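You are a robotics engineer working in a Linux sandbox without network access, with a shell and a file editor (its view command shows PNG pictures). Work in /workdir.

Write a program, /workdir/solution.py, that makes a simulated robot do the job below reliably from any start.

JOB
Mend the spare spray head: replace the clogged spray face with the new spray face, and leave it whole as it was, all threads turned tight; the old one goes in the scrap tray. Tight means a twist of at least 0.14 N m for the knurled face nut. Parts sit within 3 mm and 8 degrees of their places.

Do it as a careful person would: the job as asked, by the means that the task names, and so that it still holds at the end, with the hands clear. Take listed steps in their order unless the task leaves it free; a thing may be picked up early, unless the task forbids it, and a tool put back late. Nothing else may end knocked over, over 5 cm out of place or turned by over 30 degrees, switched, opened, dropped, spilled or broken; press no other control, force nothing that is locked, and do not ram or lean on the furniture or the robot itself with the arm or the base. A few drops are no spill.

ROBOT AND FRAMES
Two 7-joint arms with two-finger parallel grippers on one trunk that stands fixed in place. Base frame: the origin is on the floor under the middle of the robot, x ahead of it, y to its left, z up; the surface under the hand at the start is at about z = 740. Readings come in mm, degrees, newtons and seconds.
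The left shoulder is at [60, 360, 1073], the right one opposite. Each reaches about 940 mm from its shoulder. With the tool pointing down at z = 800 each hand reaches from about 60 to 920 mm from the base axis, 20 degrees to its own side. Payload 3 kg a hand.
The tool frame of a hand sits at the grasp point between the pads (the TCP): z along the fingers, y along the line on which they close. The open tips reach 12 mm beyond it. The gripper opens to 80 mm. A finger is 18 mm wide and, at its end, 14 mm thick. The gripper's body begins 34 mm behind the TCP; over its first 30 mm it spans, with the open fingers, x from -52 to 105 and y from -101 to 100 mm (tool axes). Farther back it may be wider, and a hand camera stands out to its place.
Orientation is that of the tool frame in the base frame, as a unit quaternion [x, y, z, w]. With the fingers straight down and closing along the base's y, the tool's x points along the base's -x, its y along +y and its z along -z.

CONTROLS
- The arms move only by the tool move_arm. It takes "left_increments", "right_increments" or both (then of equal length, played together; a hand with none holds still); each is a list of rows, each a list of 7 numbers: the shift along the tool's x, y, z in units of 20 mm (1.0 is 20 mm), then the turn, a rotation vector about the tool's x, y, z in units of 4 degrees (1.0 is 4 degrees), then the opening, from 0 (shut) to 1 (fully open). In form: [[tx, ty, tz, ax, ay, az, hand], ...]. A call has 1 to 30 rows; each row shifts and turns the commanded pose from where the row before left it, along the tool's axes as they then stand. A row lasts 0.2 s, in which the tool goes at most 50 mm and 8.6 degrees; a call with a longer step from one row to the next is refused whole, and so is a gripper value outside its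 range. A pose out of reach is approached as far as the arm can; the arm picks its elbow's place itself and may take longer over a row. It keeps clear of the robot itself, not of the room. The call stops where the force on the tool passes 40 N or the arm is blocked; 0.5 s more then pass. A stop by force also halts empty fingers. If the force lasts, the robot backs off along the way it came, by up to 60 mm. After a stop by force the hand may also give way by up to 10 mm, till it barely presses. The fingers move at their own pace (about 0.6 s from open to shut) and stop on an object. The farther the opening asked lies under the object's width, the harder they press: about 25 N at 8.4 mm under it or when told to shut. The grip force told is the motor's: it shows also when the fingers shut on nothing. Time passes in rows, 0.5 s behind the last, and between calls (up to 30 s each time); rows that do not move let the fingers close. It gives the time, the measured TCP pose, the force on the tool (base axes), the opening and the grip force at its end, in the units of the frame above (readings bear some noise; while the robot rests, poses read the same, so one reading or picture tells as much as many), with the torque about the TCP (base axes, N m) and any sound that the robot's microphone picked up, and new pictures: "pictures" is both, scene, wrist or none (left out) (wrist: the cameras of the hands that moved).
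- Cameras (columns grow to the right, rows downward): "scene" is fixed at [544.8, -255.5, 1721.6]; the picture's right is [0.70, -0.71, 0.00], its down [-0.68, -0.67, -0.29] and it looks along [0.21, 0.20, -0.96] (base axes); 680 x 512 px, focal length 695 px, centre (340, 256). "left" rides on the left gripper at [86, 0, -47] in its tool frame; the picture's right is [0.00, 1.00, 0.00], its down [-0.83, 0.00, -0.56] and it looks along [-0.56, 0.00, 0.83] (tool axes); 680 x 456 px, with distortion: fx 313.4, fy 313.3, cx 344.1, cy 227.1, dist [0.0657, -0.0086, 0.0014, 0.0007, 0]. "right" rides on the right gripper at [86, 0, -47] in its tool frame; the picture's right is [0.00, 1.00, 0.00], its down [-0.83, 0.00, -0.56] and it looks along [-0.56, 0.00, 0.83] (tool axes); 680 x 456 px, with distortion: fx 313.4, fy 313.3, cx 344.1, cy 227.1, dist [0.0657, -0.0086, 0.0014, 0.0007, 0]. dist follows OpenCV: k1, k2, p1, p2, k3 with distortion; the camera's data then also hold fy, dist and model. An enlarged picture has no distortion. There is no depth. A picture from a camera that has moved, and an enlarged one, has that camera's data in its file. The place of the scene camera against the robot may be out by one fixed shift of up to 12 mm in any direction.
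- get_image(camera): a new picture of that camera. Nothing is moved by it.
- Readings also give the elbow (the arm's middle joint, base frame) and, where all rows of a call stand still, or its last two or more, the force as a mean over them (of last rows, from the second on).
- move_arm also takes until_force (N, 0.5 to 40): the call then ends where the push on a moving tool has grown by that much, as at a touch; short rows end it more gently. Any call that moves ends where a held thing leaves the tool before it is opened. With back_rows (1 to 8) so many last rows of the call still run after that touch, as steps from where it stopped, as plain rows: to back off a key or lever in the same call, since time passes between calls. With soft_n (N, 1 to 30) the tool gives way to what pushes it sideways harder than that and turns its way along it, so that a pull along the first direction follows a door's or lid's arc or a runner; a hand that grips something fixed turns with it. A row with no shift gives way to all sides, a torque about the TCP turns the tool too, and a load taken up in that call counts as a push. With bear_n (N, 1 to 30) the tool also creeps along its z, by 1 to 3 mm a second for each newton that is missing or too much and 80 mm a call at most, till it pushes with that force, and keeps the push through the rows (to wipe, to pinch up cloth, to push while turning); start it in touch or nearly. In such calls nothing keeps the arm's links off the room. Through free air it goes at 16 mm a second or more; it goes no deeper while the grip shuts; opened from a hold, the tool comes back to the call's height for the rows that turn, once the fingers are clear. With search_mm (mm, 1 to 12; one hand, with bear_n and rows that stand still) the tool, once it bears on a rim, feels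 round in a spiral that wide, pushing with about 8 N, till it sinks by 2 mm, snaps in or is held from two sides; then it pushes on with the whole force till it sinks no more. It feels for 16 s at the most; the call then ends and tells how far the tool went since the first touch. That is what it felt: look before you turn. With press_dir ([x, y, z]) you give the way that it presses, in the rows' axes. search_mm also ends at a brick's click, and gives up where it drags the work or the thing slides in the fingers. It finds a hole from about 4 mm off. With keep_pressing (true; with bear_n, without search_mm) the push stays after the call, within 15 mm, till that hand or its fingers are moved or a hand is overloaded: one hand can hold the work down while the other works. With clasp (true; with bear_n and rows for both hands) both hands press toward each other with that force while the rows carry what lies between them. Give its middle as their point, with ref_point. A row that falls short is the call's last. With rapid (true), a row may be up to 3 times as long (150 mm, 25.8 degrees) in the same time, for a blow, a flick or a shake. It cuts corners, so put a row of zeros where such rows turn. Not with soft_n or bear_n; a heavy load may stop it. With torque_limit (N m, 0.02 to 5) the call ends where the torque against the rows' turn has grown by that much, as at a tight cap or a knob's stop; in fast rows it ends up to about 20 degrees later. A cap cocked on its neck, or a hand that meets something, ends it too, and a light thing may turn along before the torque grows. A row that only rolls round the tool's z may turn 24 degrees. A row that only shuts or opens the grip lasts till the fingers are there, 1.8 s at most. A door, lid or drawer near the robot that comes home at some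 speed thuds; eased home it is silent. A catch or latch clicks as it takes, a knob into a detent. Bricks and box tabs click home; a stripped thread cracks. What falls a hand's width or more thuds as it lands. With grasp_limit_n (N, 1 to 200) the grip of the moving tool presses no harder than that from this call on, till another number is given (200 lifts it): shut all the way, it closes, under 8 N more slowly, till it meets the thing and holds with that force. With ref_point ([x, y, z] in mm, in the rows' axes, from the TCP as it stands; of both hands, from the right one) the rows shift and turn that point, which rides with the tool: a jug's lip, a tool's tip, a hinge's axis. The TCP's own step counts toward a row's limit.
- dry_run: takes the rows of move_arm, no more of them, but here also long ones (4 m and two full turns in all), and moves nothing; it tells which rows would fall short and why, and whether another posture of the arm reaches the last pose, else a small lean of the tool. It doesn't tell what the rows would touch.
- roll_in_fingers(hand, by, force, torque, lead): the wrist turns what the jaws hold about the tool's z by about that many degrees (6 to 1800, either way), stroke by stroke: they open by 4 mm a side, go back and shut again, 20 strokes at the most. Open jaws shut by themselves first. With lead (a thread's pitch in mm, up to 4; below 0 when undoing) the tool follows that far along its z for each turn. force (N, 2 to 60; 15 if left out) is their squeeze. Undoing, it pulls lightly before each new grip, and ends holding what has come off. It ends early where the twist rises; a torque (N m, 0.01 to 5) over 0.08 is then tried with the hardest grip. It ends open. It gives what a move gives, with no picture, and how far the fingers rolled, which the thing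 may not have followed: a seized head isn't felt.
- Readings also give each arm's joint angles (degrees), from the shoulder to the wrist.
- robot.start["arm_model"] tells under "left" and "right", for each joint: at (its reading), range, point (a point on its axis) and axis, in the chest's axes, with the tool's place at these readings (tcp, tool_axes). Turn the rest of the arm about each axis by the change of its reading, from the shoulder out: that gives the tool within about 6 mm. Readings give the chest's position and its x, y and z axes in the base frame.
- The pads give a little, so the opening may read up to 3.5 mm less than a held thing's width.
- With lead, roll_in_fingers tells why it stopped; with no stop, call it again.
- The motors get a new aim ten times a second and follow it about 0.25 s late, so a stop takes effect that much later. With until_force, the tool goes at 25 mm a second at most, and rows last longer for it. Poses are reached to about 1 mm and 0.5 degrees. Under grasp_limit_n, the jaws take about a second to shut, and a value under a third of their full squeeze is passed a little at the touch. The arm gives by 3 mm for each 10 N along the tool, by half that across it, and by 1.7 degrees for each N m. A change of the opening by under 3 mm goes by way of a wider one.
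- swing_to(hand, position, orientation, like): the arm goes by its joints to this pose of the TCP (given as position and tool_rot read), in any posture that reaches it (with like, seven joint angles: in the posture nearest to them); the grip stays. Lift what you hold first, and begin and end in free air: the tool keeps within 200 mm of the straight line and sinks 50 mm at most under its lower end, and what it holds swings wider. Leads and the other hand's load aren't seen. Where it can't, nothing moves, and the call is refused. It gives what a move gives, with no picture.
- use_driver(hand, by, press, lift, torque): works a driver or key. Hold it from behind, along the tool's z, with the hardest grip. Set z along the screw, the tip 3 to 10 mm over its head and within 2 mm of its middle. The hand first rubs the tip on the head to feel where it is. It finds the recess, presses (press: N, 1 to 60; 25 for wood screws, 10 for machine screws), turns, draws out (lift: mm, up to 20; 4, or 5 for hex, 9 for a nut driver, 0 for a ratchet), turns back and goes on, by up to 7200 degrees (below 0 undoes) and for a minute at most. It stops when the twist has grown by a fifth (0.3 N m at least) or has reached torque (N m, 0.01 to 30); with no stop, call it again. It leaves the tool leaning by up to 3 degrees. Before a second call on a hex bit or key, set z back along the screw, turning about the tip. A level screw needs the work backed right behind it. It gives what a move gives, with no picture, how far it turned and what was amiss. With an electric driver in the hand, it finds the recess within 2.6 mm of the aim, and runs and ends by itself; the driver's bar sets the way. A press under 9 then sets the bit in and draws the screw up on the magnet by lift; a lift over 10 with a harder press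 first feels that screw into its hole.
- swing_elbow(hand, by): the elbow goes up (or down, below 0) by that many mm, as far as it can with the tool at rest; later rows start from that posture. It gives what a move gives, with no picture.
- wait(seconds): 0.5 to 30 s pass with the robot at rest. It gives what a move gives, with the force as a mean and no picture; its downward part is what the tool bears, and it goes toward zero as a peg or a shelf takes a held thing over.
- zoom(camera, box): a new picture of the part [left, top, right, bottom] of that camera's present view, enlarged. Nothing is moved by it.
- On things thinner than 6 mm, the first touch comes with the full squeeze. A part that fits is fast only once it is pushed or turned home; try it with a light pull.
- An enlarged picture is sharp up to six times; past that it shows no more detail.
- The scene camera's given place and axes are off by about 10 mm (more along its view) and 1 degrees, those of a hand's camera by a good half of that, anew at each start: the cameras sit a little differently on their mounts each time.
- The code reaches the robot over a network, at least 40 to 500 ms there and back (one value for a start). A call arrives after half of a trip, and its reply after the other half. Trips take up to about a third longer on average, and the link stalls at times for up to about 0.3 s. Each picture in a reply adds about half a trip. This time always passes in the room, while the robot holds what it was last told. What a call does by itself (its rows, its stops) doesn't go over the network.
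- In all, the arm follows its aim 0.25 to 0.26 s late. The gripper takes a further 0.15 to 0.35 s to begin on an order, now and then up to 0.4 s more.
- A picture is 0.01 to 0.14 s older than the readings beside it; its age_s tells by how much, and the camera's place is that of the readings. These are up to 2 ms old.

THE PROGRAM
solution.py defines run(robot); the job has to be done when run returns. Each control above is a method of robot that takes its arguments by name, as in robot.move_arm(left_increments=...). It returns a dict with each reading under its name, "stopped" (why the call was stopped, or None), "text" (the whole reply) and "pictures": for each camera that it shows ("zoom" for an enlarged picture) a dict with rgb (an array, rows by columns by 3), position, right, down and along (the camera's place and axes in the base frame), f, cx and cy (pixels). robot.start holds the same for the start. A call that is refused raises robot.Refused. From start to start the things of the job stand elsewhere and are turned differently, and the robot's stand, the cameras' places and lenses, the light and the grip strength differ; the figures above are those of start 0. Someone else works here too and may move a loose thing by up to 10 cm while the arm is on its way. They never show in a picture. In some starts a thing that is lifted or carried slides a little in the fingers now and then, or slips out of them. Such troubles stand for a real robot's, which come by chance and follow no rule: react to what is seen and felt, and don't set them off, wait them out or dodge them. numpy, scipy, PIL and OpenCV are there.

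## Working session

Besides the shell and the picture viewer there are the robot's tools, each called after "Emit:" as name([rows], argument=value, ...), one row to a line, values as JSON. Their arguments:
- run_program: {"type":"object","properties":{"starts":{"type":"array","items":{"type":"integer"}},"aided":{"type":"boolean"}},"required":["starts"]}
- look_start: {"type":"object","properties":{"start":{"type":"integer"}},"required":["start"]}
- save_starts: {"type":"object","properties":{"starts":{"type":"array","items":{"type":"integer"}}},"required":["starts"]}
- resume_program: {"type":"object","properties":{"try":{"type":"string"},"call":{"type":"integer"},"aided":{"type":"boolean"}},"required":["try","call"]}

Start 0 reads:
time: 0.0
left_position: [590.7, 125.6, 1058.8]
left_tool_rot: [0.0, 1.0, 0.0, 0.0]
left_contact_force: [-0.1, -0.3, 0.5]
left_torque: [0.01, -0.02, -0.01]
left_opening: 80.2
left_grasp_force: 0.1
left_joint angles: [19.4, 6.2, 4.6, 112.6, -0.6, 61.2, 24.3]
left_elbow: [167.0, 315.1, 1378.2]
right_position: [539.2, -383.8, 1063.6]
right_tool_rot: [0.0, 1.0, 0.0, 0.0]
right_contact_force: [0.7, 0.1, 0.0]
right_torque: [0.0, 0.0, 0.02]
right_opening: 80.0
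right_grasp_force: 0.1
right_joint angles: [-2.9, -11.0, 0.0, 132.2, 0.0, 58.8, -2.9]
right_elbow: [82.1, -358.9, 1400.8]
chest position: [-0.0, 0.1, 1073.0]
chest axes: [[1.0, 0.0004, 0.0], [-0.0004, 1.0, 0.0], [0.0, 0.0, 1.0]]
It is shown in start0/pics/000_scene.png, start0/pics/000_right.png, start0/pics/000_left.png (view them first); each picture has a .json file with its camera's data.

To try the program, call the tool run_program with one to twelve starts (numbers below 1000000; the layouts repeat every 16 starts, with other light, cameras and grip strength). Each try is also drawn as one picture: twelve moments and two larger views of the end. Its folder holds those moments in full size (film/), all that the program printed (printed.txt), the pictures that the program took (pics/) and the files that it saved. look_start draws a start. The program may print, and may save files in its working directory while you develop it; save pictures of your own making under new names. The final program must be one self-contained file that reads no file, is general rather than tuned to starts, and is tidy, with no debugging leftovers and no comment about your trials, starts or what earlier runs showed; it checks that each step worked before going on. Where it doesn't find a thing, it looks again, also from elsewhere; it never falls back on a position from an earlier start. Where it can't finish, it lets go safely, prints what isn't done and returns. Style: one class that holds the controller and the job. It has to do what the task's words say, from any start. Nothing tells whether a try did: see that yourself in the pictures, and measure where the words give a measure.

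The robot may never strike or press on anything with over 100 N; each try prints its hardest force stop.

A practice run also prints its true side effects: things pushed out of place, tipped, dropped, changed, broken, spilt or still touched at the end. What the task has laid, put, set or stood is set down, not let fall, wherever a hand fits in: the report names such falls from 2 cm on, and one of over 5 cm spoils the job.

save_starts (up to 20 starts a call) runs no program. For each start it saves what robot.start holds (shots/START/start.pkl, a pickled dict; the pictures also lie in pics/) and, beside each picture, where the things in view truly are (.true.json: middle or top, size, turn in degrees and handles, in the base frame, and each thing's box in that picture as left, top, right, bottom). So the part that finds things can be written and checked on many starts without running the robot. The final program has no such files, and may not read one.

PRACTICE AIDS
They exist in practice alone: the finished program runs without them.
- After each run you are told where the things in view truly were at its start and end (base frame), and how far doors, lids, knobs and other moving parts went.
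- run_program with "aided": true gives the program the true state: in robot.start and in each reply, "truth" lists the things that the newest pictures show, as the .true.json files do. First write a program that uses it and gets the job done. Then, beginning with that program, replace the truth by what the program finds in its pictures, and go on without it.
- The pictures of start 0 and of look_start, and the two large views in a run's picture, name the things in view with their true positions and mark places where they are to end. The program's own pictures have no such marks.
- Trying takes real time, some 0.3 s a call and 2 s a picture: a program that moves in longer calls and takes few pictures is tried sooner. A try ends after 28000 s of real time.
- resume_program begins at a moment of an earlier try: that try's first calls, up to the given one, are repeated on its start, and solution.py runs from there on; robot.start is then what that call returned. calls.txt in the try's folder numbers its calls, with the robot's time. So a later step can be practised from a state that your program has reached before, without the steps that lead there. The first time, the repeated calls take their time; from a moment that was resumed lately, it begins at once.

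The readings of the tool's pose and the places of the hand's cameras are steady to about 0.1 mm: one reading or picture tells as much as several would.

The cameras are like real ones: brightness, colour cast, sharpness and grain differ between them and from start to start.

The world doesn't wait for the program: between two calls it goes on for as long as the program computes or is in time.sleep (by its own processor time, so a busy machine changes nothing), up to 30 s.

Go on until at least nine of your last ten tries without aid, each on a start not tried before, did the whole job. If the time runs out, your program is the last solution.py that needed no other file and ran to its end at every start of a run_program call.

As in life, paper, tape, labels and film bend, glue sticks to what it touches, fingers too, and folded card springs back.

```bash
cd /workdir; ls -laR . | head -50; cat start0/pics/*.json; nproc; python3 -V
```

```text
.:
total 16
drwxr-xr-x  4 agent agent 4096 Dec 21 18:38 .
drwxr-xr-x 22 root  root  4096 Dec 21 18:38 ..
drwxr-xr-x  2 agent agent 4096 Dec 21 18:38 pics
drwxr-xr-x  3 agent agent 4096 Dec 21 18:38 start0

./pics:
total 8
drwxr-xr-x 2 agent agent 4096 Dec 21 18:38 .
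drwxr-xr-x 4 agent agent 4096 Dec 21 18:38 ..

./start0:
total 12
drwxr-xr-x 3 agent agent 4096 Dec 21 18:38 .
drwxr-xr-x 4 agent agent 4096 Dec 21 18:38 ..
drwxr-xr-x 2 agent agent 4096 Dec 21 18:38 pics

./start0/pics:
total 1232
drwxr-xr-x 2 agent agent   4096 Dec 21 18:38 .
drwxr-xr-x 3 agent agent   4096 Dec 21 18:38 ..
-rw-r--r-- 1 agent agent    270 Jan  1  1970 000_left.json
-rw-r--r-- 1 agent agent 375002 Jan  1  1970 000_left.png
-rw-r--r-- 1 agent agent    272 Jan  1  1970 000_right.json
-rw-r--r-- 1 agent agent 364081 Jan  1  1970 000_right.png
-rw-r--r-- 1 agent agent    197 Jan  1  1970 000_scene.json
-rw-r--r-- 1 agent agent 497207 Jan  1  1970 000_scene.png
{"position": [504.9, 125.7, 1106.3], "right": [-0.0023, 1.0, -0.0006], "down": [0.827, 0.0022, 0.5621], "along": [0.5621, 0.0009, -0.827], "f": 313.4, "cx": 344.1, "cy": 227.1, "fy": 313.3, "dist": [0.0657, -0.0086, 0.0014, 0.0007, 0], "model": "radial", "age_s": 0.041}{"position": [454.0, -384.8, 1110.7], "right": [-0.0027, 1.0, -0.0006], "down": [0.8271, 0.0025, 0.5622], "along": [0.5622, 0.001, -0.8271], "f": 313.4, "cx": 344.1, "cy": 227.1, "fy": 313.3, "dist": [0.0657, -0.0086, 0.0014, 0.0007, 0], "model": "radial", "age_s": 0.038}{"position": [544.8, -255.5, 1721.6], "right": [0.7016, -0.7126, 0.0], "down": [-0.6821, -0.6716, -0.2892], "along": [0.2061, 0.2029, -0.9573], "f": 695.0, "cx": 340.0, "cy": 256.0, "age_s": 0.029}2
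Python 3.13.15
```

View /workdir/start0/pics/000_scene.png

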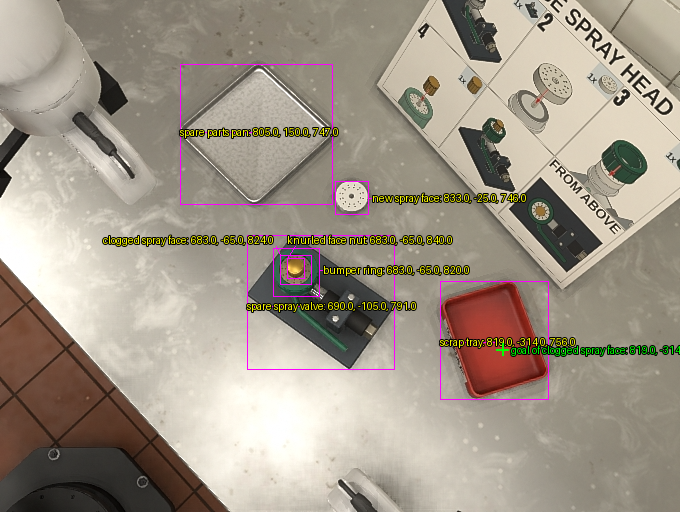

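View /workdir/start0/pics/000_right.png

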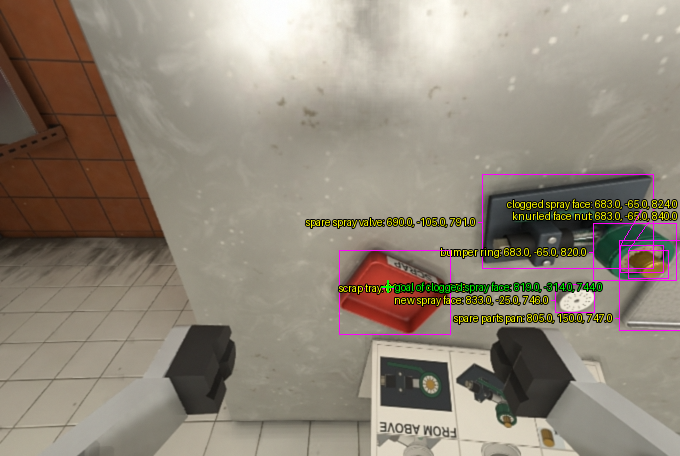

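View /workdir/start0/pics/000_left.png

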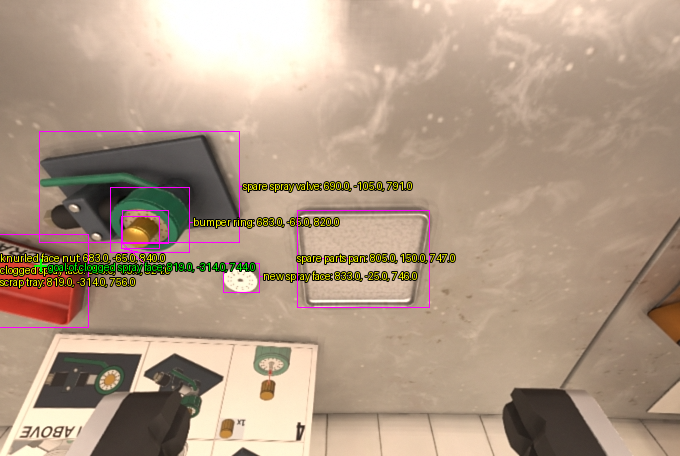

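Emit:
save_starts(starts=[0,1,2,3,4,5,6,7,8,9,10,11,12,13,14,15])

```text
shots/0: start.pkl, pics/000_scene.true.json, pics/000_right.true.json, pics/000_left.true.json
shots/1: start.pkl, pics/000_scene.true.json, pics/000_right.true.json, pics/000_left.true.json
shots/2: start.pkl, pics/000_scene.true.json, pics/000_right.true.json, pics/000_left.true.json
shots/3: start.pkl, pics/000_scene.true.json, pics/000_right.true.json, pics/000_left.true.json
shots/4: start.pkl, pics/000_scene.true.json, pics/000_right.true.json, pics/000_left.true.json
shots/5: start.pkl, pics/000_scene.true.json, pics/000_right.true.json, pics/000_left.true.json
shots/6: start.pkl, pics/000_scene.true.json, pics/000_right.true.json, pics/000_left.true.json
shots/7: start.pkl, pics/000_scene.true.json, pics/000_right.true.json, pics/000_left.true.json
shots/8: start.pkl, pics/000_scene.true.json, pics/000_right.true.json, pics/000_left.true.json
shots/9: start.pkl, pics/000_scene.true.json, pics/000_right.true.json, pics/000_left.true.json
shots/10: start.pkl, pics/000_scene.true.json, pics/000_right.true.json, pics/000_left.true.json
shots/11: start.pkl, pics/000_scene.true.json, pics/000_right.true.json, pics/000_left.true.json
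shots/12: start.pkl, pics/000_scene.true.json, pics/000_right.true.json, pics/000_left.true.json
shots/13: start.pkl, pics/000_scene.true.json, pics/000_right.true.json, pics/000_left.true.json
shots/14: start.pkl, pics/000_scene.true.json, pics/000_right.true.json, pics/000_left.true.json
shots/15: start.pkl, pics/000_scene.true.json, pics/000_right.true.json, pics/000_left.true.json
```

```bash
cd /workdir; ls -R shots/0; cat shots/0/pics/000_scene.true.json; python3 -c "
import pickle
d=pickle.load(open('shots/0/start.pkl','rb'))
for k,v in d.items():
    if k=='pictures':
        for c,p in v.items(): print(c,{a:(b if a!='rgb' else b.shape) for a,b in p.items()})
    else: print(k,repr(v))
"
python3 -c "
from PIL import Image
for j in range(4):
    im=Image.new('RGB',(1360,1024))
    for i in range(4):
        im.paste(Image.open(f'shots/{j*4+i}/pics/000_scene.png'),(680*(i%2),512*(i//2)))
    im.save(f'/tmp/m{j}.png')
"; pip list 2>/dev/null
```

```text
shots/0:
pics
start.pkl

shots/0/pics:
000_left.json
000_left.png
000_left.true.json
000_right.json
000_right.png
000_right.true.json
000_scene.json
000_scene.png
000_scene.true.json
{"time_s": 0.0, "things": [{"name": "spare spray valve", "centre": [690.0, -105.0, 791.0], "size": [180.0, 110.0, 102.0], "yaw": -81.0, "tilt": 0, "foot_top_z": [740.0, 842.0], "box": [247, 235, 394, 369]}, {"name": "new spray face", "centre": [833.0, -25.0, 746.0], "size": [48.0, 48.0, 12.0], "yaw": 1.0, "tilt": 0, "foot_top_z": [740.0, 752.0], "box": [335, 181, 368, 214]}, {"name": "bumper ring", "centre": [683.0, -65.0, 820.0], "size": [60.0, 60.0, 28.0], "yaw": -81.0, "tilt": 0, "foot_top_z": [806.0, 834.0], "box": [273, 248, 319, 296]}, {"name": "knurled face nut", "centre": [683.0, -65.0, 840.0], "size": [22.0, 22.0, 21.0], "yaw":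 -81.0, "tilt": 0, "foot_top_z": [830.0, 851.0], "box": [287, 258, 304, 278]}, {"name": "clogged spray face", "centre": [683.0, -65.0, 824.0], "size": [48.0, 48.0, 12.0], "yaw": -81.0, "tilt": 0, "foot_top_z": [818.0, 830.0], "box": [280, 255, 311, 284]}, {"name": "scrap", "top": [819.0, -314.0, 744.0], "size": [134.0, 104.0], "yaw": -118.0}, {"name": "spare parts pan", "centre": [805.0, 150.0, 747.0], "size": [170.0, 170.0, 14.0], "yaw": -90.0, "tilt": 0, "foot_top_z": [740.0, 754.0], "box": [180, 64, 332, 204]}, {"name": "scrap tray", "centre": [819.0, -314.0, 756.0], "size": [140.0, 110.0, 32.0], "yaw": -118.0, "tilt": 0, "foot_top_z": [740.0, 772.0], "box": [440, 281, 548, 399]}]}stopped None
text 'time: 0.0\nleft_position: [590.7, 125.6, 1058.8]\nleft_tool_rot: [0.0, 1.0, 0.0, 0.0]\nleft_contact_force: [-0.1, -0.3, 0.5]\nleft_torque: [0.01, -0.02, -0.01]\nleft_opening: 80.2\nleft_grasp_force: 0.1\nleft_joint angles: [19.4, 6.2, 4.6, 112.6, -0.6, 61.2, 24.3]\nleft_elbow: [167.0, 315.1, 1378.2]\nright_position: [539.2, -383.8, 1063.6]\nright_tool_rot: [0.0, 1.0, 0.0, 0.0]\nright_contact_force: [0.7, 0.1, 0.0]\nright_torque: [0.0, 0.0, 0.02]\nright_opening: 80.0\nright_grasp_force: 0.1\nright_joint angles: [-2.9, -11.0, 0.0, 132.2, 0.0, 58.8, -2.9]\nright_elbow: [82.1, -358.9, 1400.8]\nchest position: [-0.0, 0.1, 1073.0]\nchest axes: [[1.0, 0.0004, 0.0], [-0.0004, 1.0, 0.0], [0.0, 0.0, 1.0]]'
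time 0.0
left_position [590.7, 125.6, 1058.8]
left_tool_rot [0.0, 1.0, 0.0, 0.0]
left_contact_force [-0.1, -0.3, 0.5]
left_torque [0.01, -0.02, -0.01]
left_opening 80.2
left_grasp_force 0.1
left_joint angles [19.4, 6.2, 4.6, 112.6, -0.6, 61.2, 24.3]
left_elbow [167.0, 315.1, 1378.2]
right_position [539.2, -383.8, 1063.6]
right_tool_rot [0.0, 1.0, 0.0, 0.0]
right_contact_force [0.7, 0.1, 0.0]
right_torque [0.0, 0.0, 0.02]
right_opening 80.0
right_grasp_force 0.1
right_joint angles [-2.9, -11.0, 0.0, 132.2, 0.0, 58.8, -2.9]
right_elbow [82.1, -358.9, 1400.8]
chest position [-0.0, 0.1, 1073.0]
chest axes [[1.0, 0.0004, 0.0], [-0.0004, 1.0, 0.0], [0.0, 0.0, 1.0]]
scene {'position': array([ 544.8, -255.5, 1721.6]), 'right': array([ 0.7016, -0.7126,  0.    ]), 'down': array([-0.6821, -0.6716, -0.2892]), 'along': array([ 0.2061,  0.2029, -0.9573]), 'f': 695.0, 'cx': 340.0, 'cy': 256.0, 'age_s': 0.029, 'rgb': (512, 680, 3)}
right {'position': array([ 454. , -384.8, 1110.7]), 'right': array([-2.7e-03,  1.0e+00, -6.0e-04]), 'down': array([0.8271, 0.0025, 0.5622]), 'along': array([ 0.5622,  0.001 , -0.8271]), 'f': 313.4, 'cx': 344.1, 'cy': 227.1, 'fy': 313.3, 'dist': array([ 0.0657, -0.0086,  0.0014,  0.0007,  0.    ]), 'model': 'radial', 'age_s': 0.038, 'rgb': (456, 680, 3)}
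left {'position': array([ 504.9,  125.7, 1106.3]), 'right': array([-2.3e-03,  1.0e+00, -6.0e-04]), 'down': array([0.827 , 0.0022, 0.5621]), 'along': array([ 0.5621,  0.0009, -0.827 ]), 'f': 313.4, 'cx': 344.1, 'cy': 227.1, 'fy': 313.3, 'dist': array([ 0.0657, -0.0086,  0.0014,  0.0007,  0.    ]), 'model': 'radial', 'age_s': 0.041, 'rgb': (456, 680, 3)}
arm_model {'left': {'at': [19.37, 6.19, 4.63, 112.6, -0.57, 61.22, 24.27], 'range': [[-164.0, 164.0], [-99.0, 99.0], [-164.0, 164.0], [6.0, 174.0], [-164.0, 164.0], [-33.0, 179.0], [-209.0, 119.0]], 'point': [[60.0, 360.0, 0.0], [60.0, 360.0, 0.0], [92.1, 348.7, 314.2], [167.0, 315.3, 305.3], [510.5, 161.5, 192.8], [510.5, 161.5, 192.8], [590.7, 125.3, 85.8]], 'axis': [[0.0, 0.0, -1.0], [0.3317, 0.9434, 0.0], [-0.1017, 0.0358, -0.9942], [0.4064, 0.9137, -0.0087], [-0.7992, 0.36, 0.4813], [0.4107, 0.9118, 0.0], [-0.0001, 0.0001, 1.0]], 'slides': [False, False, False, False, False, False, False], 'tcp': [590.7, 125.3, -14.2], 'tool_axes': [[-1.0, -0.0003, -0.0001], [-0.0003, 1.0, -0.0001], [0.0001, -0.0001, -1.0]]}, 'right': {'at': [-2.87, -11.02, -0.01, 132.2, -0.01, 58.82, -2.9], 'range': [[-164.0, 164.0], [-99.0, 99.0], [-164.0, 164.0], [6.0, 174.0], [-164.0, 164.0], [-33.0, 179.0], [-209.0, 119.0]], 'point': [[60.0, -360.0, 0.0], [60.0, -360.0, 0.0], [-0.3, -357.0, 310.2], [80.5, -361.0, 325.9], [451.3, -379.7, 197.7], [451.3, -379.7, 197.7], [539.2, -384.1, 90.7]], 'axis': [[0.0, 0.0, 1.0], [0.0501, 0.9987, 0.0], [-0.1909, 0.0096, 0.9816], [0.0503, 0.9987, 0.0], [0.8545, -0.043, -0.5177], [0.0503, 0.9987, -0.0001], [-0.0001, -0.0001, -1.0]], 'slides': [False, False, False, False, False, False, False], 'tcp': [539.2, -384.2, -9.3], 'tool_axes': [[-1.0, -0.0004, 0.0001], [-0.0004, 1.0, -0.0001], [-0.0001, -0.0001, -1.0]]}}
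```

View /tmp/m0.png

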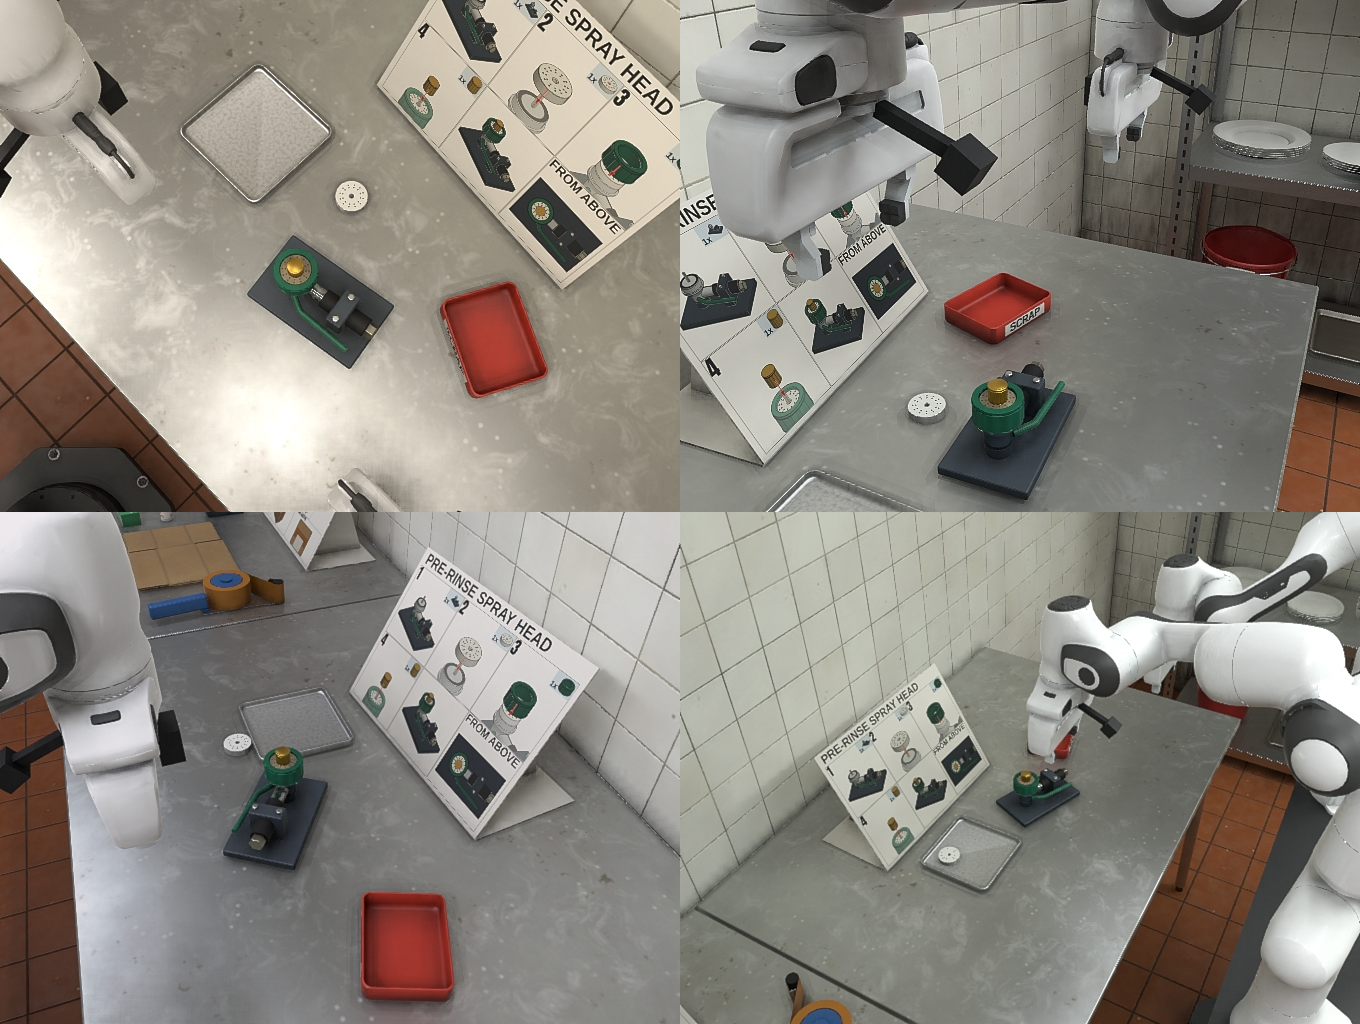

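View /tmp/m1.png

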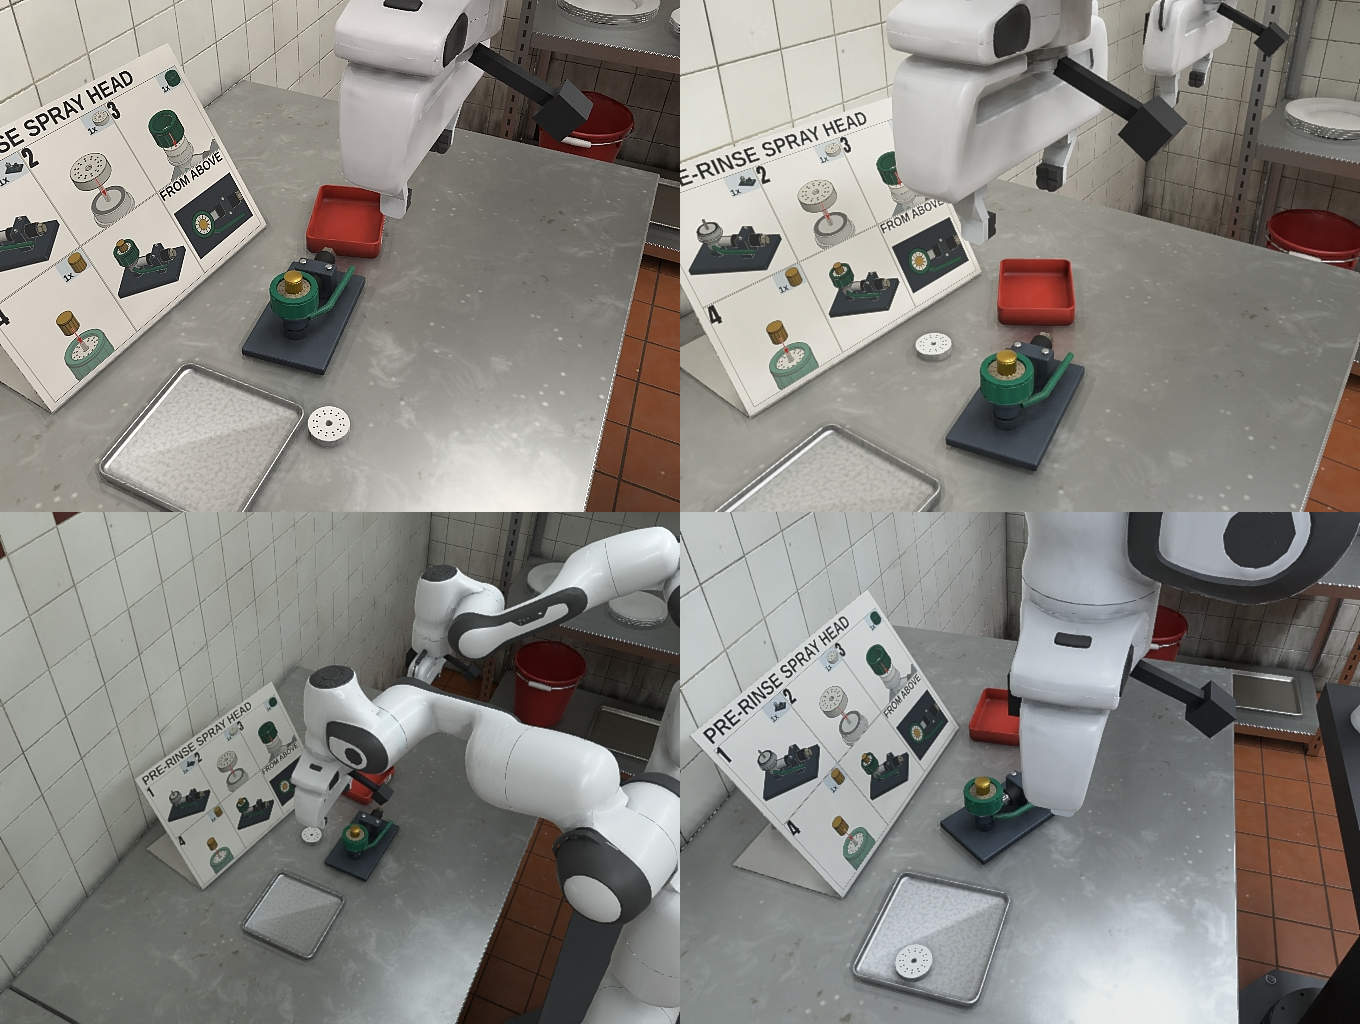

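```bash
cd /workdir; python3 -c "
import json,pickle,glob
for s in range(16):
    T={}
    for f in glob.glob(f'shots/{s}/pics/*.true.json'):
        for t in json.load(open(f))['things']: T[t['name']]=t
    d=pickle.load(open(f'shots/{s}/start.pkl','rb'))
    print(s,d['left_position'],d['right_position'],d['chest position'],d['pictures']['scene']['position'],d['pictures']['left']['f'])
    print('   ',' | '.join(f\"{n[:12]} {[int(x) for x in t.get('centre',t.get('top'))]} {t['yaw']:.0f}\" for n,t in sorted(T.items()) if n not in ('scrap','clogged spray face','knurled face nut')), {tuple(t['size']) for t in T.values()} if s in (0,1,7) else '')
"
python3 -c "
from PIL import Image
im=Image.new('RGB',(1360,1368))
for i,s in enumerate([2,3,7,9,12,15]):
    im.paste(Image.open(f'shots/{s}/pics/000_left.png'),(680*(i%2),456*(i//2)))
im.save(f'/tmp/l.png')
"
```

```text
0 [590.7, 125.6, 1058.8] [539.2, -383.8, 1063.6] [-0.0, 0.1, 1073.0] [ 544.8 -255.5 1721.6] 313.4
    bumper ring [683, -65, 820] -81 | new spray fa [833, -25, 746] 1 | scrap tray [819, -314, 756] -118 | spare parts  [805, 150, 747] -90 | spare spray  [690, -105, 791] -81 {(60.0, 60.0, 28.0), (180.0, 110.0, 102.0), (140.0, 110.0, 32.0), (170.0, 170.0, 14.0), (134.0, 104.0), (22.0, 22.0, 21.0), (48.0, 48.0, 12.0)}
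1 [624.4, 140.1, 1114.9] [578.5, -354.1, 1043.1] [-0.0, 0.2, 1072.9] [ 313.6  520.3 1330.9] 313.4
    bumper ring [610, -49, 820] -86 | new spray fa [731, -86, 746] -29 | scrap tray [752, -329, 756] -106 | spare parts  [705, 150, 747] -90 | spare spray  [613, -89, 791] -86 {(60.0, 60.0, 28.0), (180.0, 110.0, 102.0), (140.0, 110.0, 32.0), (170.0, 170.0, 14.0), (134.0, 104.0), (22.0, 22.0, 21.0), (48.0, 48.0, 12.0)}
2 [506.9, 188.4, 1114.3] [534.6, -162.9, 1037.5] [0.1, -0.0, 1073.0] [ 562.3 -642.5 1476.7] 313.4
    bumper ring [735, 69, 820] -125 | new spray fa [695, 229, 746] -14 | scrap tray [800, -240, 756] -112 | spare spray  [712, 36, 791] -125 
3 [562.2, 213.1, 1114.0] [503.2, -210.8, 1030.2] [-0.1, -0.1, 1073.0] [ 147.1 1146.6 1918.1] 313.4
    bumper ring [720, 56, 820] -112 | new spray fa [793, 285, 750] 161 | scrap tray [779, -205, 756] -76 | spare parts  [755, 250, 747] -90 | spare spray  [706, 19, 791] -112 
4 [557.7, 282.3, 1125.6] [654.0, -208.1, 1129.7] [-0.0, -0.1, 1073.0] [ 427.4  715.8 1413.4] 313.4
    bumper ring [739, 165, 820] -83 | new spray fa [640, 273, 746] -14 | scrap tray [776, -76, 756] -73 | spare parts  [755, 350, 747] -90 | spare spray  [744, 126, 791] -83 
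5 [577.4, 192.4, 1118.9] [616.4, -251.7, 1080.7] [0.1, -0.0, 1072.9] [ 346.8  558.1 1326.7] 313.4
    bumper ring [675, 56, 820] -80 | new spray fa [840, -19, 746] -99 | scrap tray [787, -198, 756] -59 | spare parts  [766, 250, 747] -91 | spare spray  [682, 17, 791] -80 
6 [617.3, 224.3, 1124.5] [613.3, -234.5, 1065.3] [-0.0, 0.1, 1073.1] [ 218.4  979.2 2058.5] 313.4
    bumper ring [655, 52, 820] -92 | new spray fa [776, 39, 746] 25 | scrap tray [743, -183, 756] -97 | spare parts  [705, 250, 747] -90 | spare spray  [654, 12, 791] -92 
7 [579.2, 341.0, 1136.4] [505.5, -150.5, 1121.3] [-0.1, -0.0, 1073.2] [ 531.7  709.9 1445.8] 313.4
    bumper ring [746, 99, 820] -123 | new spray fa [766, 349, 750] -165 | spare parts  [755, 300, 747] -90 | spare spray  [725, 65, 791] -123 {(60.0, 60.0, 28.0), (180.0, 110.0, 102.0), (170.0, 170.0, 14.0), (134.0, 104.0), (22.0, 22.0, 21.0), (48.0, 48.0, 12.0)}
8 [493.0, 160.1, 1113.1] [562.7, -314.2, 1101.1] [-0.0, 0.0, 1073.0] [ 269.1  545.4 1402.3] 313.4
    bumper ring [622, -3, 820] -65 | new spray fa [589, 192, 746] 18 | scrap tray [732, -262, 756] -94 | spare parts  [705, 200, 747] -90 | spare spray  [639, -40, 791] -65 
9 [519.6, 166.1, 1121.3] [481.8, -213.2, 1033.7] [0.1, 0.1, 1073.0] [ 493.5  893.2 1665.4] 313.4
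    bumper ring [700, -5, 820] -65 | new spray fa [635, 110, 746] -30 | scrap tray [755, -287, 756] -81 | spare parts  [755, 200, 747] -90 | spare spray  [717, -41, 791] -65 
10 [481.9, 230.3, 1086.7] [632.6, -268.9, 1108.0] [-0.1, 0.1, 1072.9] [ 389.4  583.4 1344.1] 313.4
    bumper ring [780, 136, 820] -78 | new spray fa [654, 91, 746] 0 | scrap tray [760, -133, 756] -76 | spare parts  [755, 300, 747] -90 | spare spray  [789, 97, 791] -78 
11 [540.9, 272.0, 1121.9] [653.0, -194.0, 1127.5] [0.1, -0.2, 1073.0] [ 191.3  628.2 1377.3] 313.4
    bumper ring [679, 87, 820] -84 | new spray fa [541, 286, 746] -1 | scrap tray [680, -151, 756] -69 | spare parts  [655, 300, 747] -90 | spare spray  [684, 48, 791] -84 | spray head l [900, 7, 873] -95 
12 [633.2, 206.0, 1114.3] [466.0, -263.5, 1135.7] [0.1, -0.1, 1073.1] [ 456.  -606.1 1574.7] 313.4
    bumper ring [805, -52, 820] -101 | new spray fa [671, 155, 746] 144 | spare parts  [805, 150, 747] -90 | spare spray  [797, -91, 791] -101 
13 [610.5, 120.3, 1118.1] [458.0, -300.6, 1030.5] [-0.1, -0.0, 1072.8] [ 474.9  552.5 1380.4] 313.4
    bumper ring [642, -47, 820] -52 | new spray fa [708, 144, 750] 89 | scrap tray [749, -323, 756] -106 | spare parts  [755, 150, 747] -90 | spare spray  [666, -79, 791] -52 
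14 [471.3, 241.3, 1129.2] [534.8, -242.0, 1031.2] [-0.0, 0.1, 1073.0] [ 643.5  690.8 1369.9] 313.4
    bumper ring [663, 45, 820] -109 | new spray fa [789, 256, 750] 108 | scrap tray [771, -202, 756] -83 | spare spray  [650, 7, 791] -109 
15 [555.5, 301.5, 1116.1] [657.9, -172.8, 1102.5] [0.2, 0.0, 1073.0] [ 405.6   -6.7 1711.9] 313.4
    bumper ring [585, 154, 820] -84 | new spray fa [738, 139, 746] 5 | scrap tray [689, -115, 756] -119 | spare parts  [638, 351, 747] -89 | spare spray  [589, 114, 791] -84 
```

View /tmp/l.png

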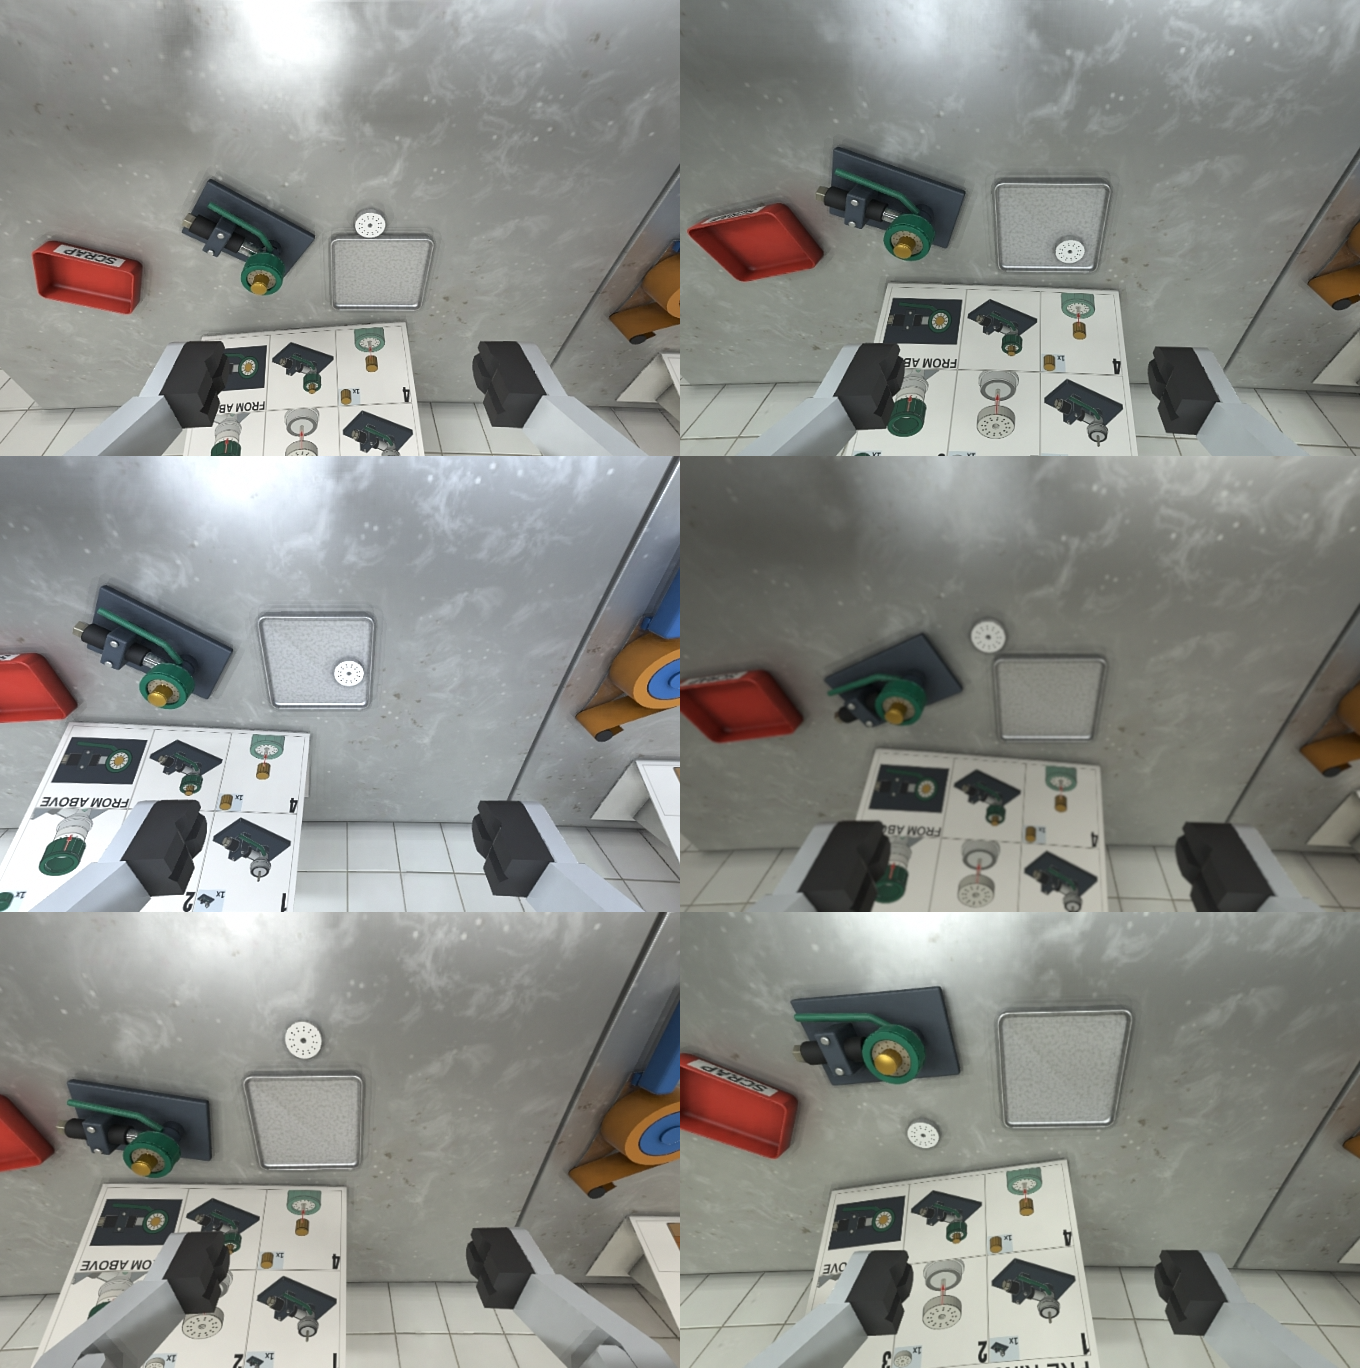

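```bash
cd /workdir; mkdir -p dev; cat > dev/base.py <<'EOF'
import numpy as np, cv2
from scipy.spatial.transform import Rotation as Rot
from PIL import Image

def down(yaw=0.0):
    return Rot.from_euler('z', yaw, degrees=True) * Rot.from_quat([0,1,0,0])

class C:
    def __init__(s, robot, hand='left'):
        s.r=robot; s.last=robot.start; s.h=hand; s.open=robot.start[hand+'_opening']/80
        s.open=min(1,max(0,s.open))
    def pose(s):
        return np.array(s.last[s.h+'_position']), Rot.from_quat(s.last[s.h+'_tool_rot'])
    def show(s,tag):
        p,R=s.pose(); L=s.last; h=s.h
        print(tag, 't',L['time'],'p',p.round(1),'e',(R*down().inv()).as_euler('xyz',degrees=True).round(1),'F',L[h+'_contact_force'],'T',L[h+'_torque'],'o',L[h+'_opening'],'g',L[h+'_grasp_force'],'j',L[h+'_joint angles'],'stop',L['stopped'])
    def call(s,name,**k):
        r=getattr(s.r,name)(**k)
        if s.h+'_position' in r: s.last=r
        return r
    def go(s,p=None,R=None,op=None,step=40,ang=8,hold=0,**k):
        p0,R0=s.pose()
        p=p0 if p is None else np.array(p,float); R=R0 if R is None else R
        if op is not None: s.open=op/80
        rv=(R0.inv()*R).as_rotvec(degrees=True)
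        n=int(max(1,np.ceil(np.linalg.norm(p-p0)/step),np.ceil(np.linalg.norm(rv)/ang)))
        rows=[];Rc=R0
        for i in range(n):
            rows.append([*(Rc.inv().apply((p-p0)/n)/20),*(rv/n/4),s.open])
            Rc=Rc*Rot.from_rotvec(rv/n,degrees=True)
        rows+=[[0]*6+[s.open]]*hold
        rows=[[float(x) for x in r] for r in rows]
        k.setdefault('pictures','none')
        while rows:
            r=s.call('move_arm',**{s.h+'_increments':rows[:30]},**k); rows=rows[30:]
            if r['stopped']: break
        return r
    def proj(s,pic,P):
        d=np.array(P,float)-pic['position']; z=d@pic['along']
        return np.array([pic['cx']+pic['f']*(d@pic['right'])/z, pic['cy']+pic['f']*(d@pic['down'])/z])
    def zoomat(s,cam,P,half,name):
        pic=s.r.get_image(camera=cam)['pictures'][cam]
        u,v=s.proj(pic,P); H,W=pic['rgb'].shape[:2]
        hw=half*W/H
        u=min(max(u,hw),W-hw); v=min(max(v,half),H-half)
        z=s.r.zoom(camera=cam,box=[int(u-hw),int(v-half),int(u+hw),int(v+half)])
        Image.fromarray(z['pictures']['zoom']['rgb']).save(name+'.png')
        return z
EOF
cat dev/base.py > solution.py; cat >> solution.py <<'EOF'

def run(robot):
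    c=C(robot)
    print(robot.start.get('truth'))
    for i,b in enumerate([[370,30,520,140],[400,90,550,200],[440,130,600,240],[340,130,470,230],[380,170,530,320],[230,220,330,300]]):
        z=robot.zoom(camera='scene',box=b)
        Image.fromarray(z['pictures']['zoom']['rgb']).save(f'z{i}.png')
    print(z['text']); print({k:(v if k!='rgb' else v.shape) for k,v in z['pictures']['zoom'].items()})
    r=c.go([735,69,900],down(0),pictures='wrist'); c.show('above'); print(r['text'])
    z=c.zoomat('left',[735,69,830],70,'head'); print({k:(v if k!='rgb' else v.shape) for k,v in z['pictures']['zoom'].items()})
    c.go([695,229,830],down(0),pictures='wrist'); c.show('face')
    c.zoomat('left',[695,229,746],70,'face')
EOF
```

```text
(no output)
```

Emit:
run_program(starts=[2], aided=true)

```text
start 2: the program ran to its end; ended at 10 s after 12 calls; force stops 0; side effects: none; picture: runs/002_start2/film.png
truly, at the start (base frame, mm): spare spray valve middle [712.0, 36.0, 791.0], turned -125.0 degrees; new spray face middle [695.0, 229.0, 746.0], turned -14.0 degrees; bumper ring middle [735.0, 69.0, 820.0], turned -125.0 degrees; knurled face nut middle [735.0, 69.0, 840.0], turned -125.0 degrees; clogged spray face middle [735.0, 69.0, 824.0], turned -125.0 degrees; scrap top [800.0, -240.0, 744.0], turned -112.0 degrees; scrap tray middle [800.0, -240.0, 756.0], turned -112.0 degrees
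truly, at the end (base frame, mm): spare spray valve middle [712.0, 36.0, 791.0], turned -125.0 degrees; new spray face middle [695.0, 229.0, 746.0], turned -14.0 degrees; bumper ring middle [735.0, 69.0, 820.0], turned -125.0 degrees; knurled face nut middle [735.0, 69.0, 840.0], turned -125.0 degrees; clogged spray face middle [735.0, 69.0, 824.0], turned -125.0 degrees; scrap top [800.0, -240.0, 744.0], turned -112.0 degrees; spare parts pan middle [805.0, 250.0, 747.0], turned -90.0 degrees; spray head leaflet middle [1051.0, 113.0, 873.0], turned -84.0 degrees; scrap tray middle [800.0, -240.0, 756.0], turned -112.0 degrees
0, 'tilt': 0, 'foot_top_z': [740.0, 842.0]}, {'name': 'new spray face', 'centre': [695.0, 229.0, 746.0], 'size': [48.0, 48.0, 12.0], 'yaw': -14.0, 'tilt': 0, 'foot_top_z': [740.0, 752.0]}, {'name': 'bumper ring', 'centre': [735.0, 69.0, 820.0], 'size': [60.0, 60.0, 28.0], 'yaw': -125.0, 'tilt': 0, 'foot_top_z': [806.0, 834.0]}, {'name': 'knurled face nut', 'centre': [735.0, 69.0, 840.0], 'size': [22.0, 22.0, 21.0], 'yaw': -125.0, 'tilt': 0, 'foot_top_z': [830.0, 851.0]}, {'name': 'clogged spray face', 'centre': [735.0, 69.0, 824.0], 'size': [48.0, 48.0, 12.0], 'yaw': -125.0, 'tilt': 0, 'foot_top_z': [818.0, 830.0]}, {'name': 'scrap', 'top': [800.0, -240.0, 744.0], 'size': [134.0, 104.0], 'yaw': -112.0}, {'name': 'scrap tray', 'centre': [800.0, -240.0, 756.0], 'size': [140.0, 110.0, 32.0], 'yaw': -112.0, 'tilt': 0, 'foot_top_z': [740.0, 772.0]}]
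6.40 times; it has an f, cx and cy of its own
{'position': array([ 562.3, -642.5, 1476.7]), 'right': array([ 0.9433, -0.3319,  0.    ]), 'down': array([-0.2251, -0.6398, -0.7348]), 'along': array([ 0.2439,  0.6932, -0.6782]), 'f': 4094.1, 'cx': 724.0, 'cy': 230.4, 'age_s': 0.026, 'rgb': (512, 680, 3)}
above t 6.2 p [734.2  66.  897.7] e [0.  0.1 0. ] F [-0.7, -0.3, -0.5] T [0.02, 0.0, 0.0] o 79.8 g 0.0 j [18.4, 44.4, 7.0, 78.3, -5.8, 57.7, 26.5] stop None
time: 6.2
left_position: [734.2, 66.0, 897.7]
left_tool_rot: [0.0, 1.0, 0.0, -0.001]
left_contact_force: [-0.7, -0.3, -0.5]
left_torque: [0.02, 0.0, 0.0]
left_opening: 79.8
left_grasp_force: 0.0
left_joint angles: [18.4, 44.4, 7.0, 78.3, -5.8, 57.7, 26.5]
left_elbow: [323.3, 260.4, 1240.4]
right_position: [534.8, -163.2, 1037.5]
right_tool_rot: [0.0, 1.0, 0.0, 0.0]
right_contact_force: [0.0, 0.2, 0.0]
right_torque: [0.02, -0.01, 0.02]
right_opening: 80.0
right_grasp_force: 0.0
right_joint angles: [17.7, -3.6, 4.7, 128.1, 0.4, 55.5, 22.2]
right_elbow: [117.9, -334.7, 1395.8]
left joints allow a turn about the tool's z of: [250.0, -100.0]
chest position: [0.3, -0.0, 1073.0]
chest axes: [[1.0, -0.0001, -0.0002], [0.0001, 1.0, 0.0], [0.0002, 0.0, 1.0]]
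{'position': array([648.1,  66.4, 945.3]), 'right': array([-1.3e-03,  1.0e+00,  9.0e-04]), 'down': array([8.260e-01, 5.000e-04, 5.638e-01]), 'along': array([ 0.5638,  0.0014, -0.826 ]), 'f': 1023.9, 'cx': 326.1, 'cy': 179.7, 'age_s': 0.03, 'rgb': (455, 680, 3)}
face t 8.9 p [695.6 228.4 830.1] e [-0.2 -0.1  0. ] F [-0.4, -1.1, 0.6] T [0.05, -0.01, -0.03] o 79.8 g 0.0 j [6.7, 36.1, 5.3, 104.4, -4.6, 39.6, 14.5] stop None
```

```bash
cd /workdir; ls runs/002_start2 runs/002_start2/*/; cat runs/002_start2/calls.txt; cat > dev/mont.py <<'EOF'
import sys
from PIL import Image
out=sys.argv[1]; cols=int(sys.argv[2]); sc=float(sys.argv[3]); fs=sys.argv[4:]
ims=[Image.open(f).convert('RGB') for f in fs]
ims=[i.resize((int(i.width*sc),int(i.height*sc)),Image.LANCZOS) for i in ims]
w=max(i.width for i in ims);h=max(i.height for i in ims)
M=Image.new('RGB',(w*cols,h*((len(ims)+cols-1)//cols)))
for k,i in enumerate(ims): M.paste(i,(w*(k%cols),h*(k//cols)))
M.save(out)
EOF
cd runs/002_start2; python3 ../../dev/mont.py /tmp/a.png 2 1 z[0-5].png;  python3 ../../dev/mont.py /tmp/b.png 2 1 head.png face.png
```

```text
runs/002_start2:
calls.txt
face.png
film
film.png
head.png
pics
printed.txt
solution.py
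z0.png
z1.png
z2.png
z3.png
z4.png
z5.png

runs/002_start2/film/:
00_0s.png
01_0s.png
02_0s.png
03_6s.png
04_6s.png
05_6s.png
06_6s.png
07_6s.png
08_6s.png
09_10s.png
10_10s.png
11_10s.png

runs/002_start2/pics/:
000_left.json
000_left.png
000_right.json
000_right.png
000_scene.json
000_scene.png
001_zoom.json
001_zoom.png
002_zoom.json
002_zoom.png
003_zoom.json
003_zoom.png
004_zoom.json
004_zoom.png
005_zoom.json
005_zoom.png
006_zoom.json
006_zoom.png
007_left.json
007_left.png
009_left.json
009_left.png
010_zoom.json
010_zoom.png
011_left.json
011_left.png
012_left.json
012_left.png
013_zoom.json
013_zoom.png
1 0.2 s zoom
2 0.8 s zoom
3 1.4 s zoom
4 2.0 s zoom
5 2.5 s zoom
6 3.1 s zoom
7 6.2 s move_arm
8 6.5 s get_image
9 6.8 s zoom
10 8.9 s move_arm
11 9.2 s get_image
12 9.5 s zoom
```

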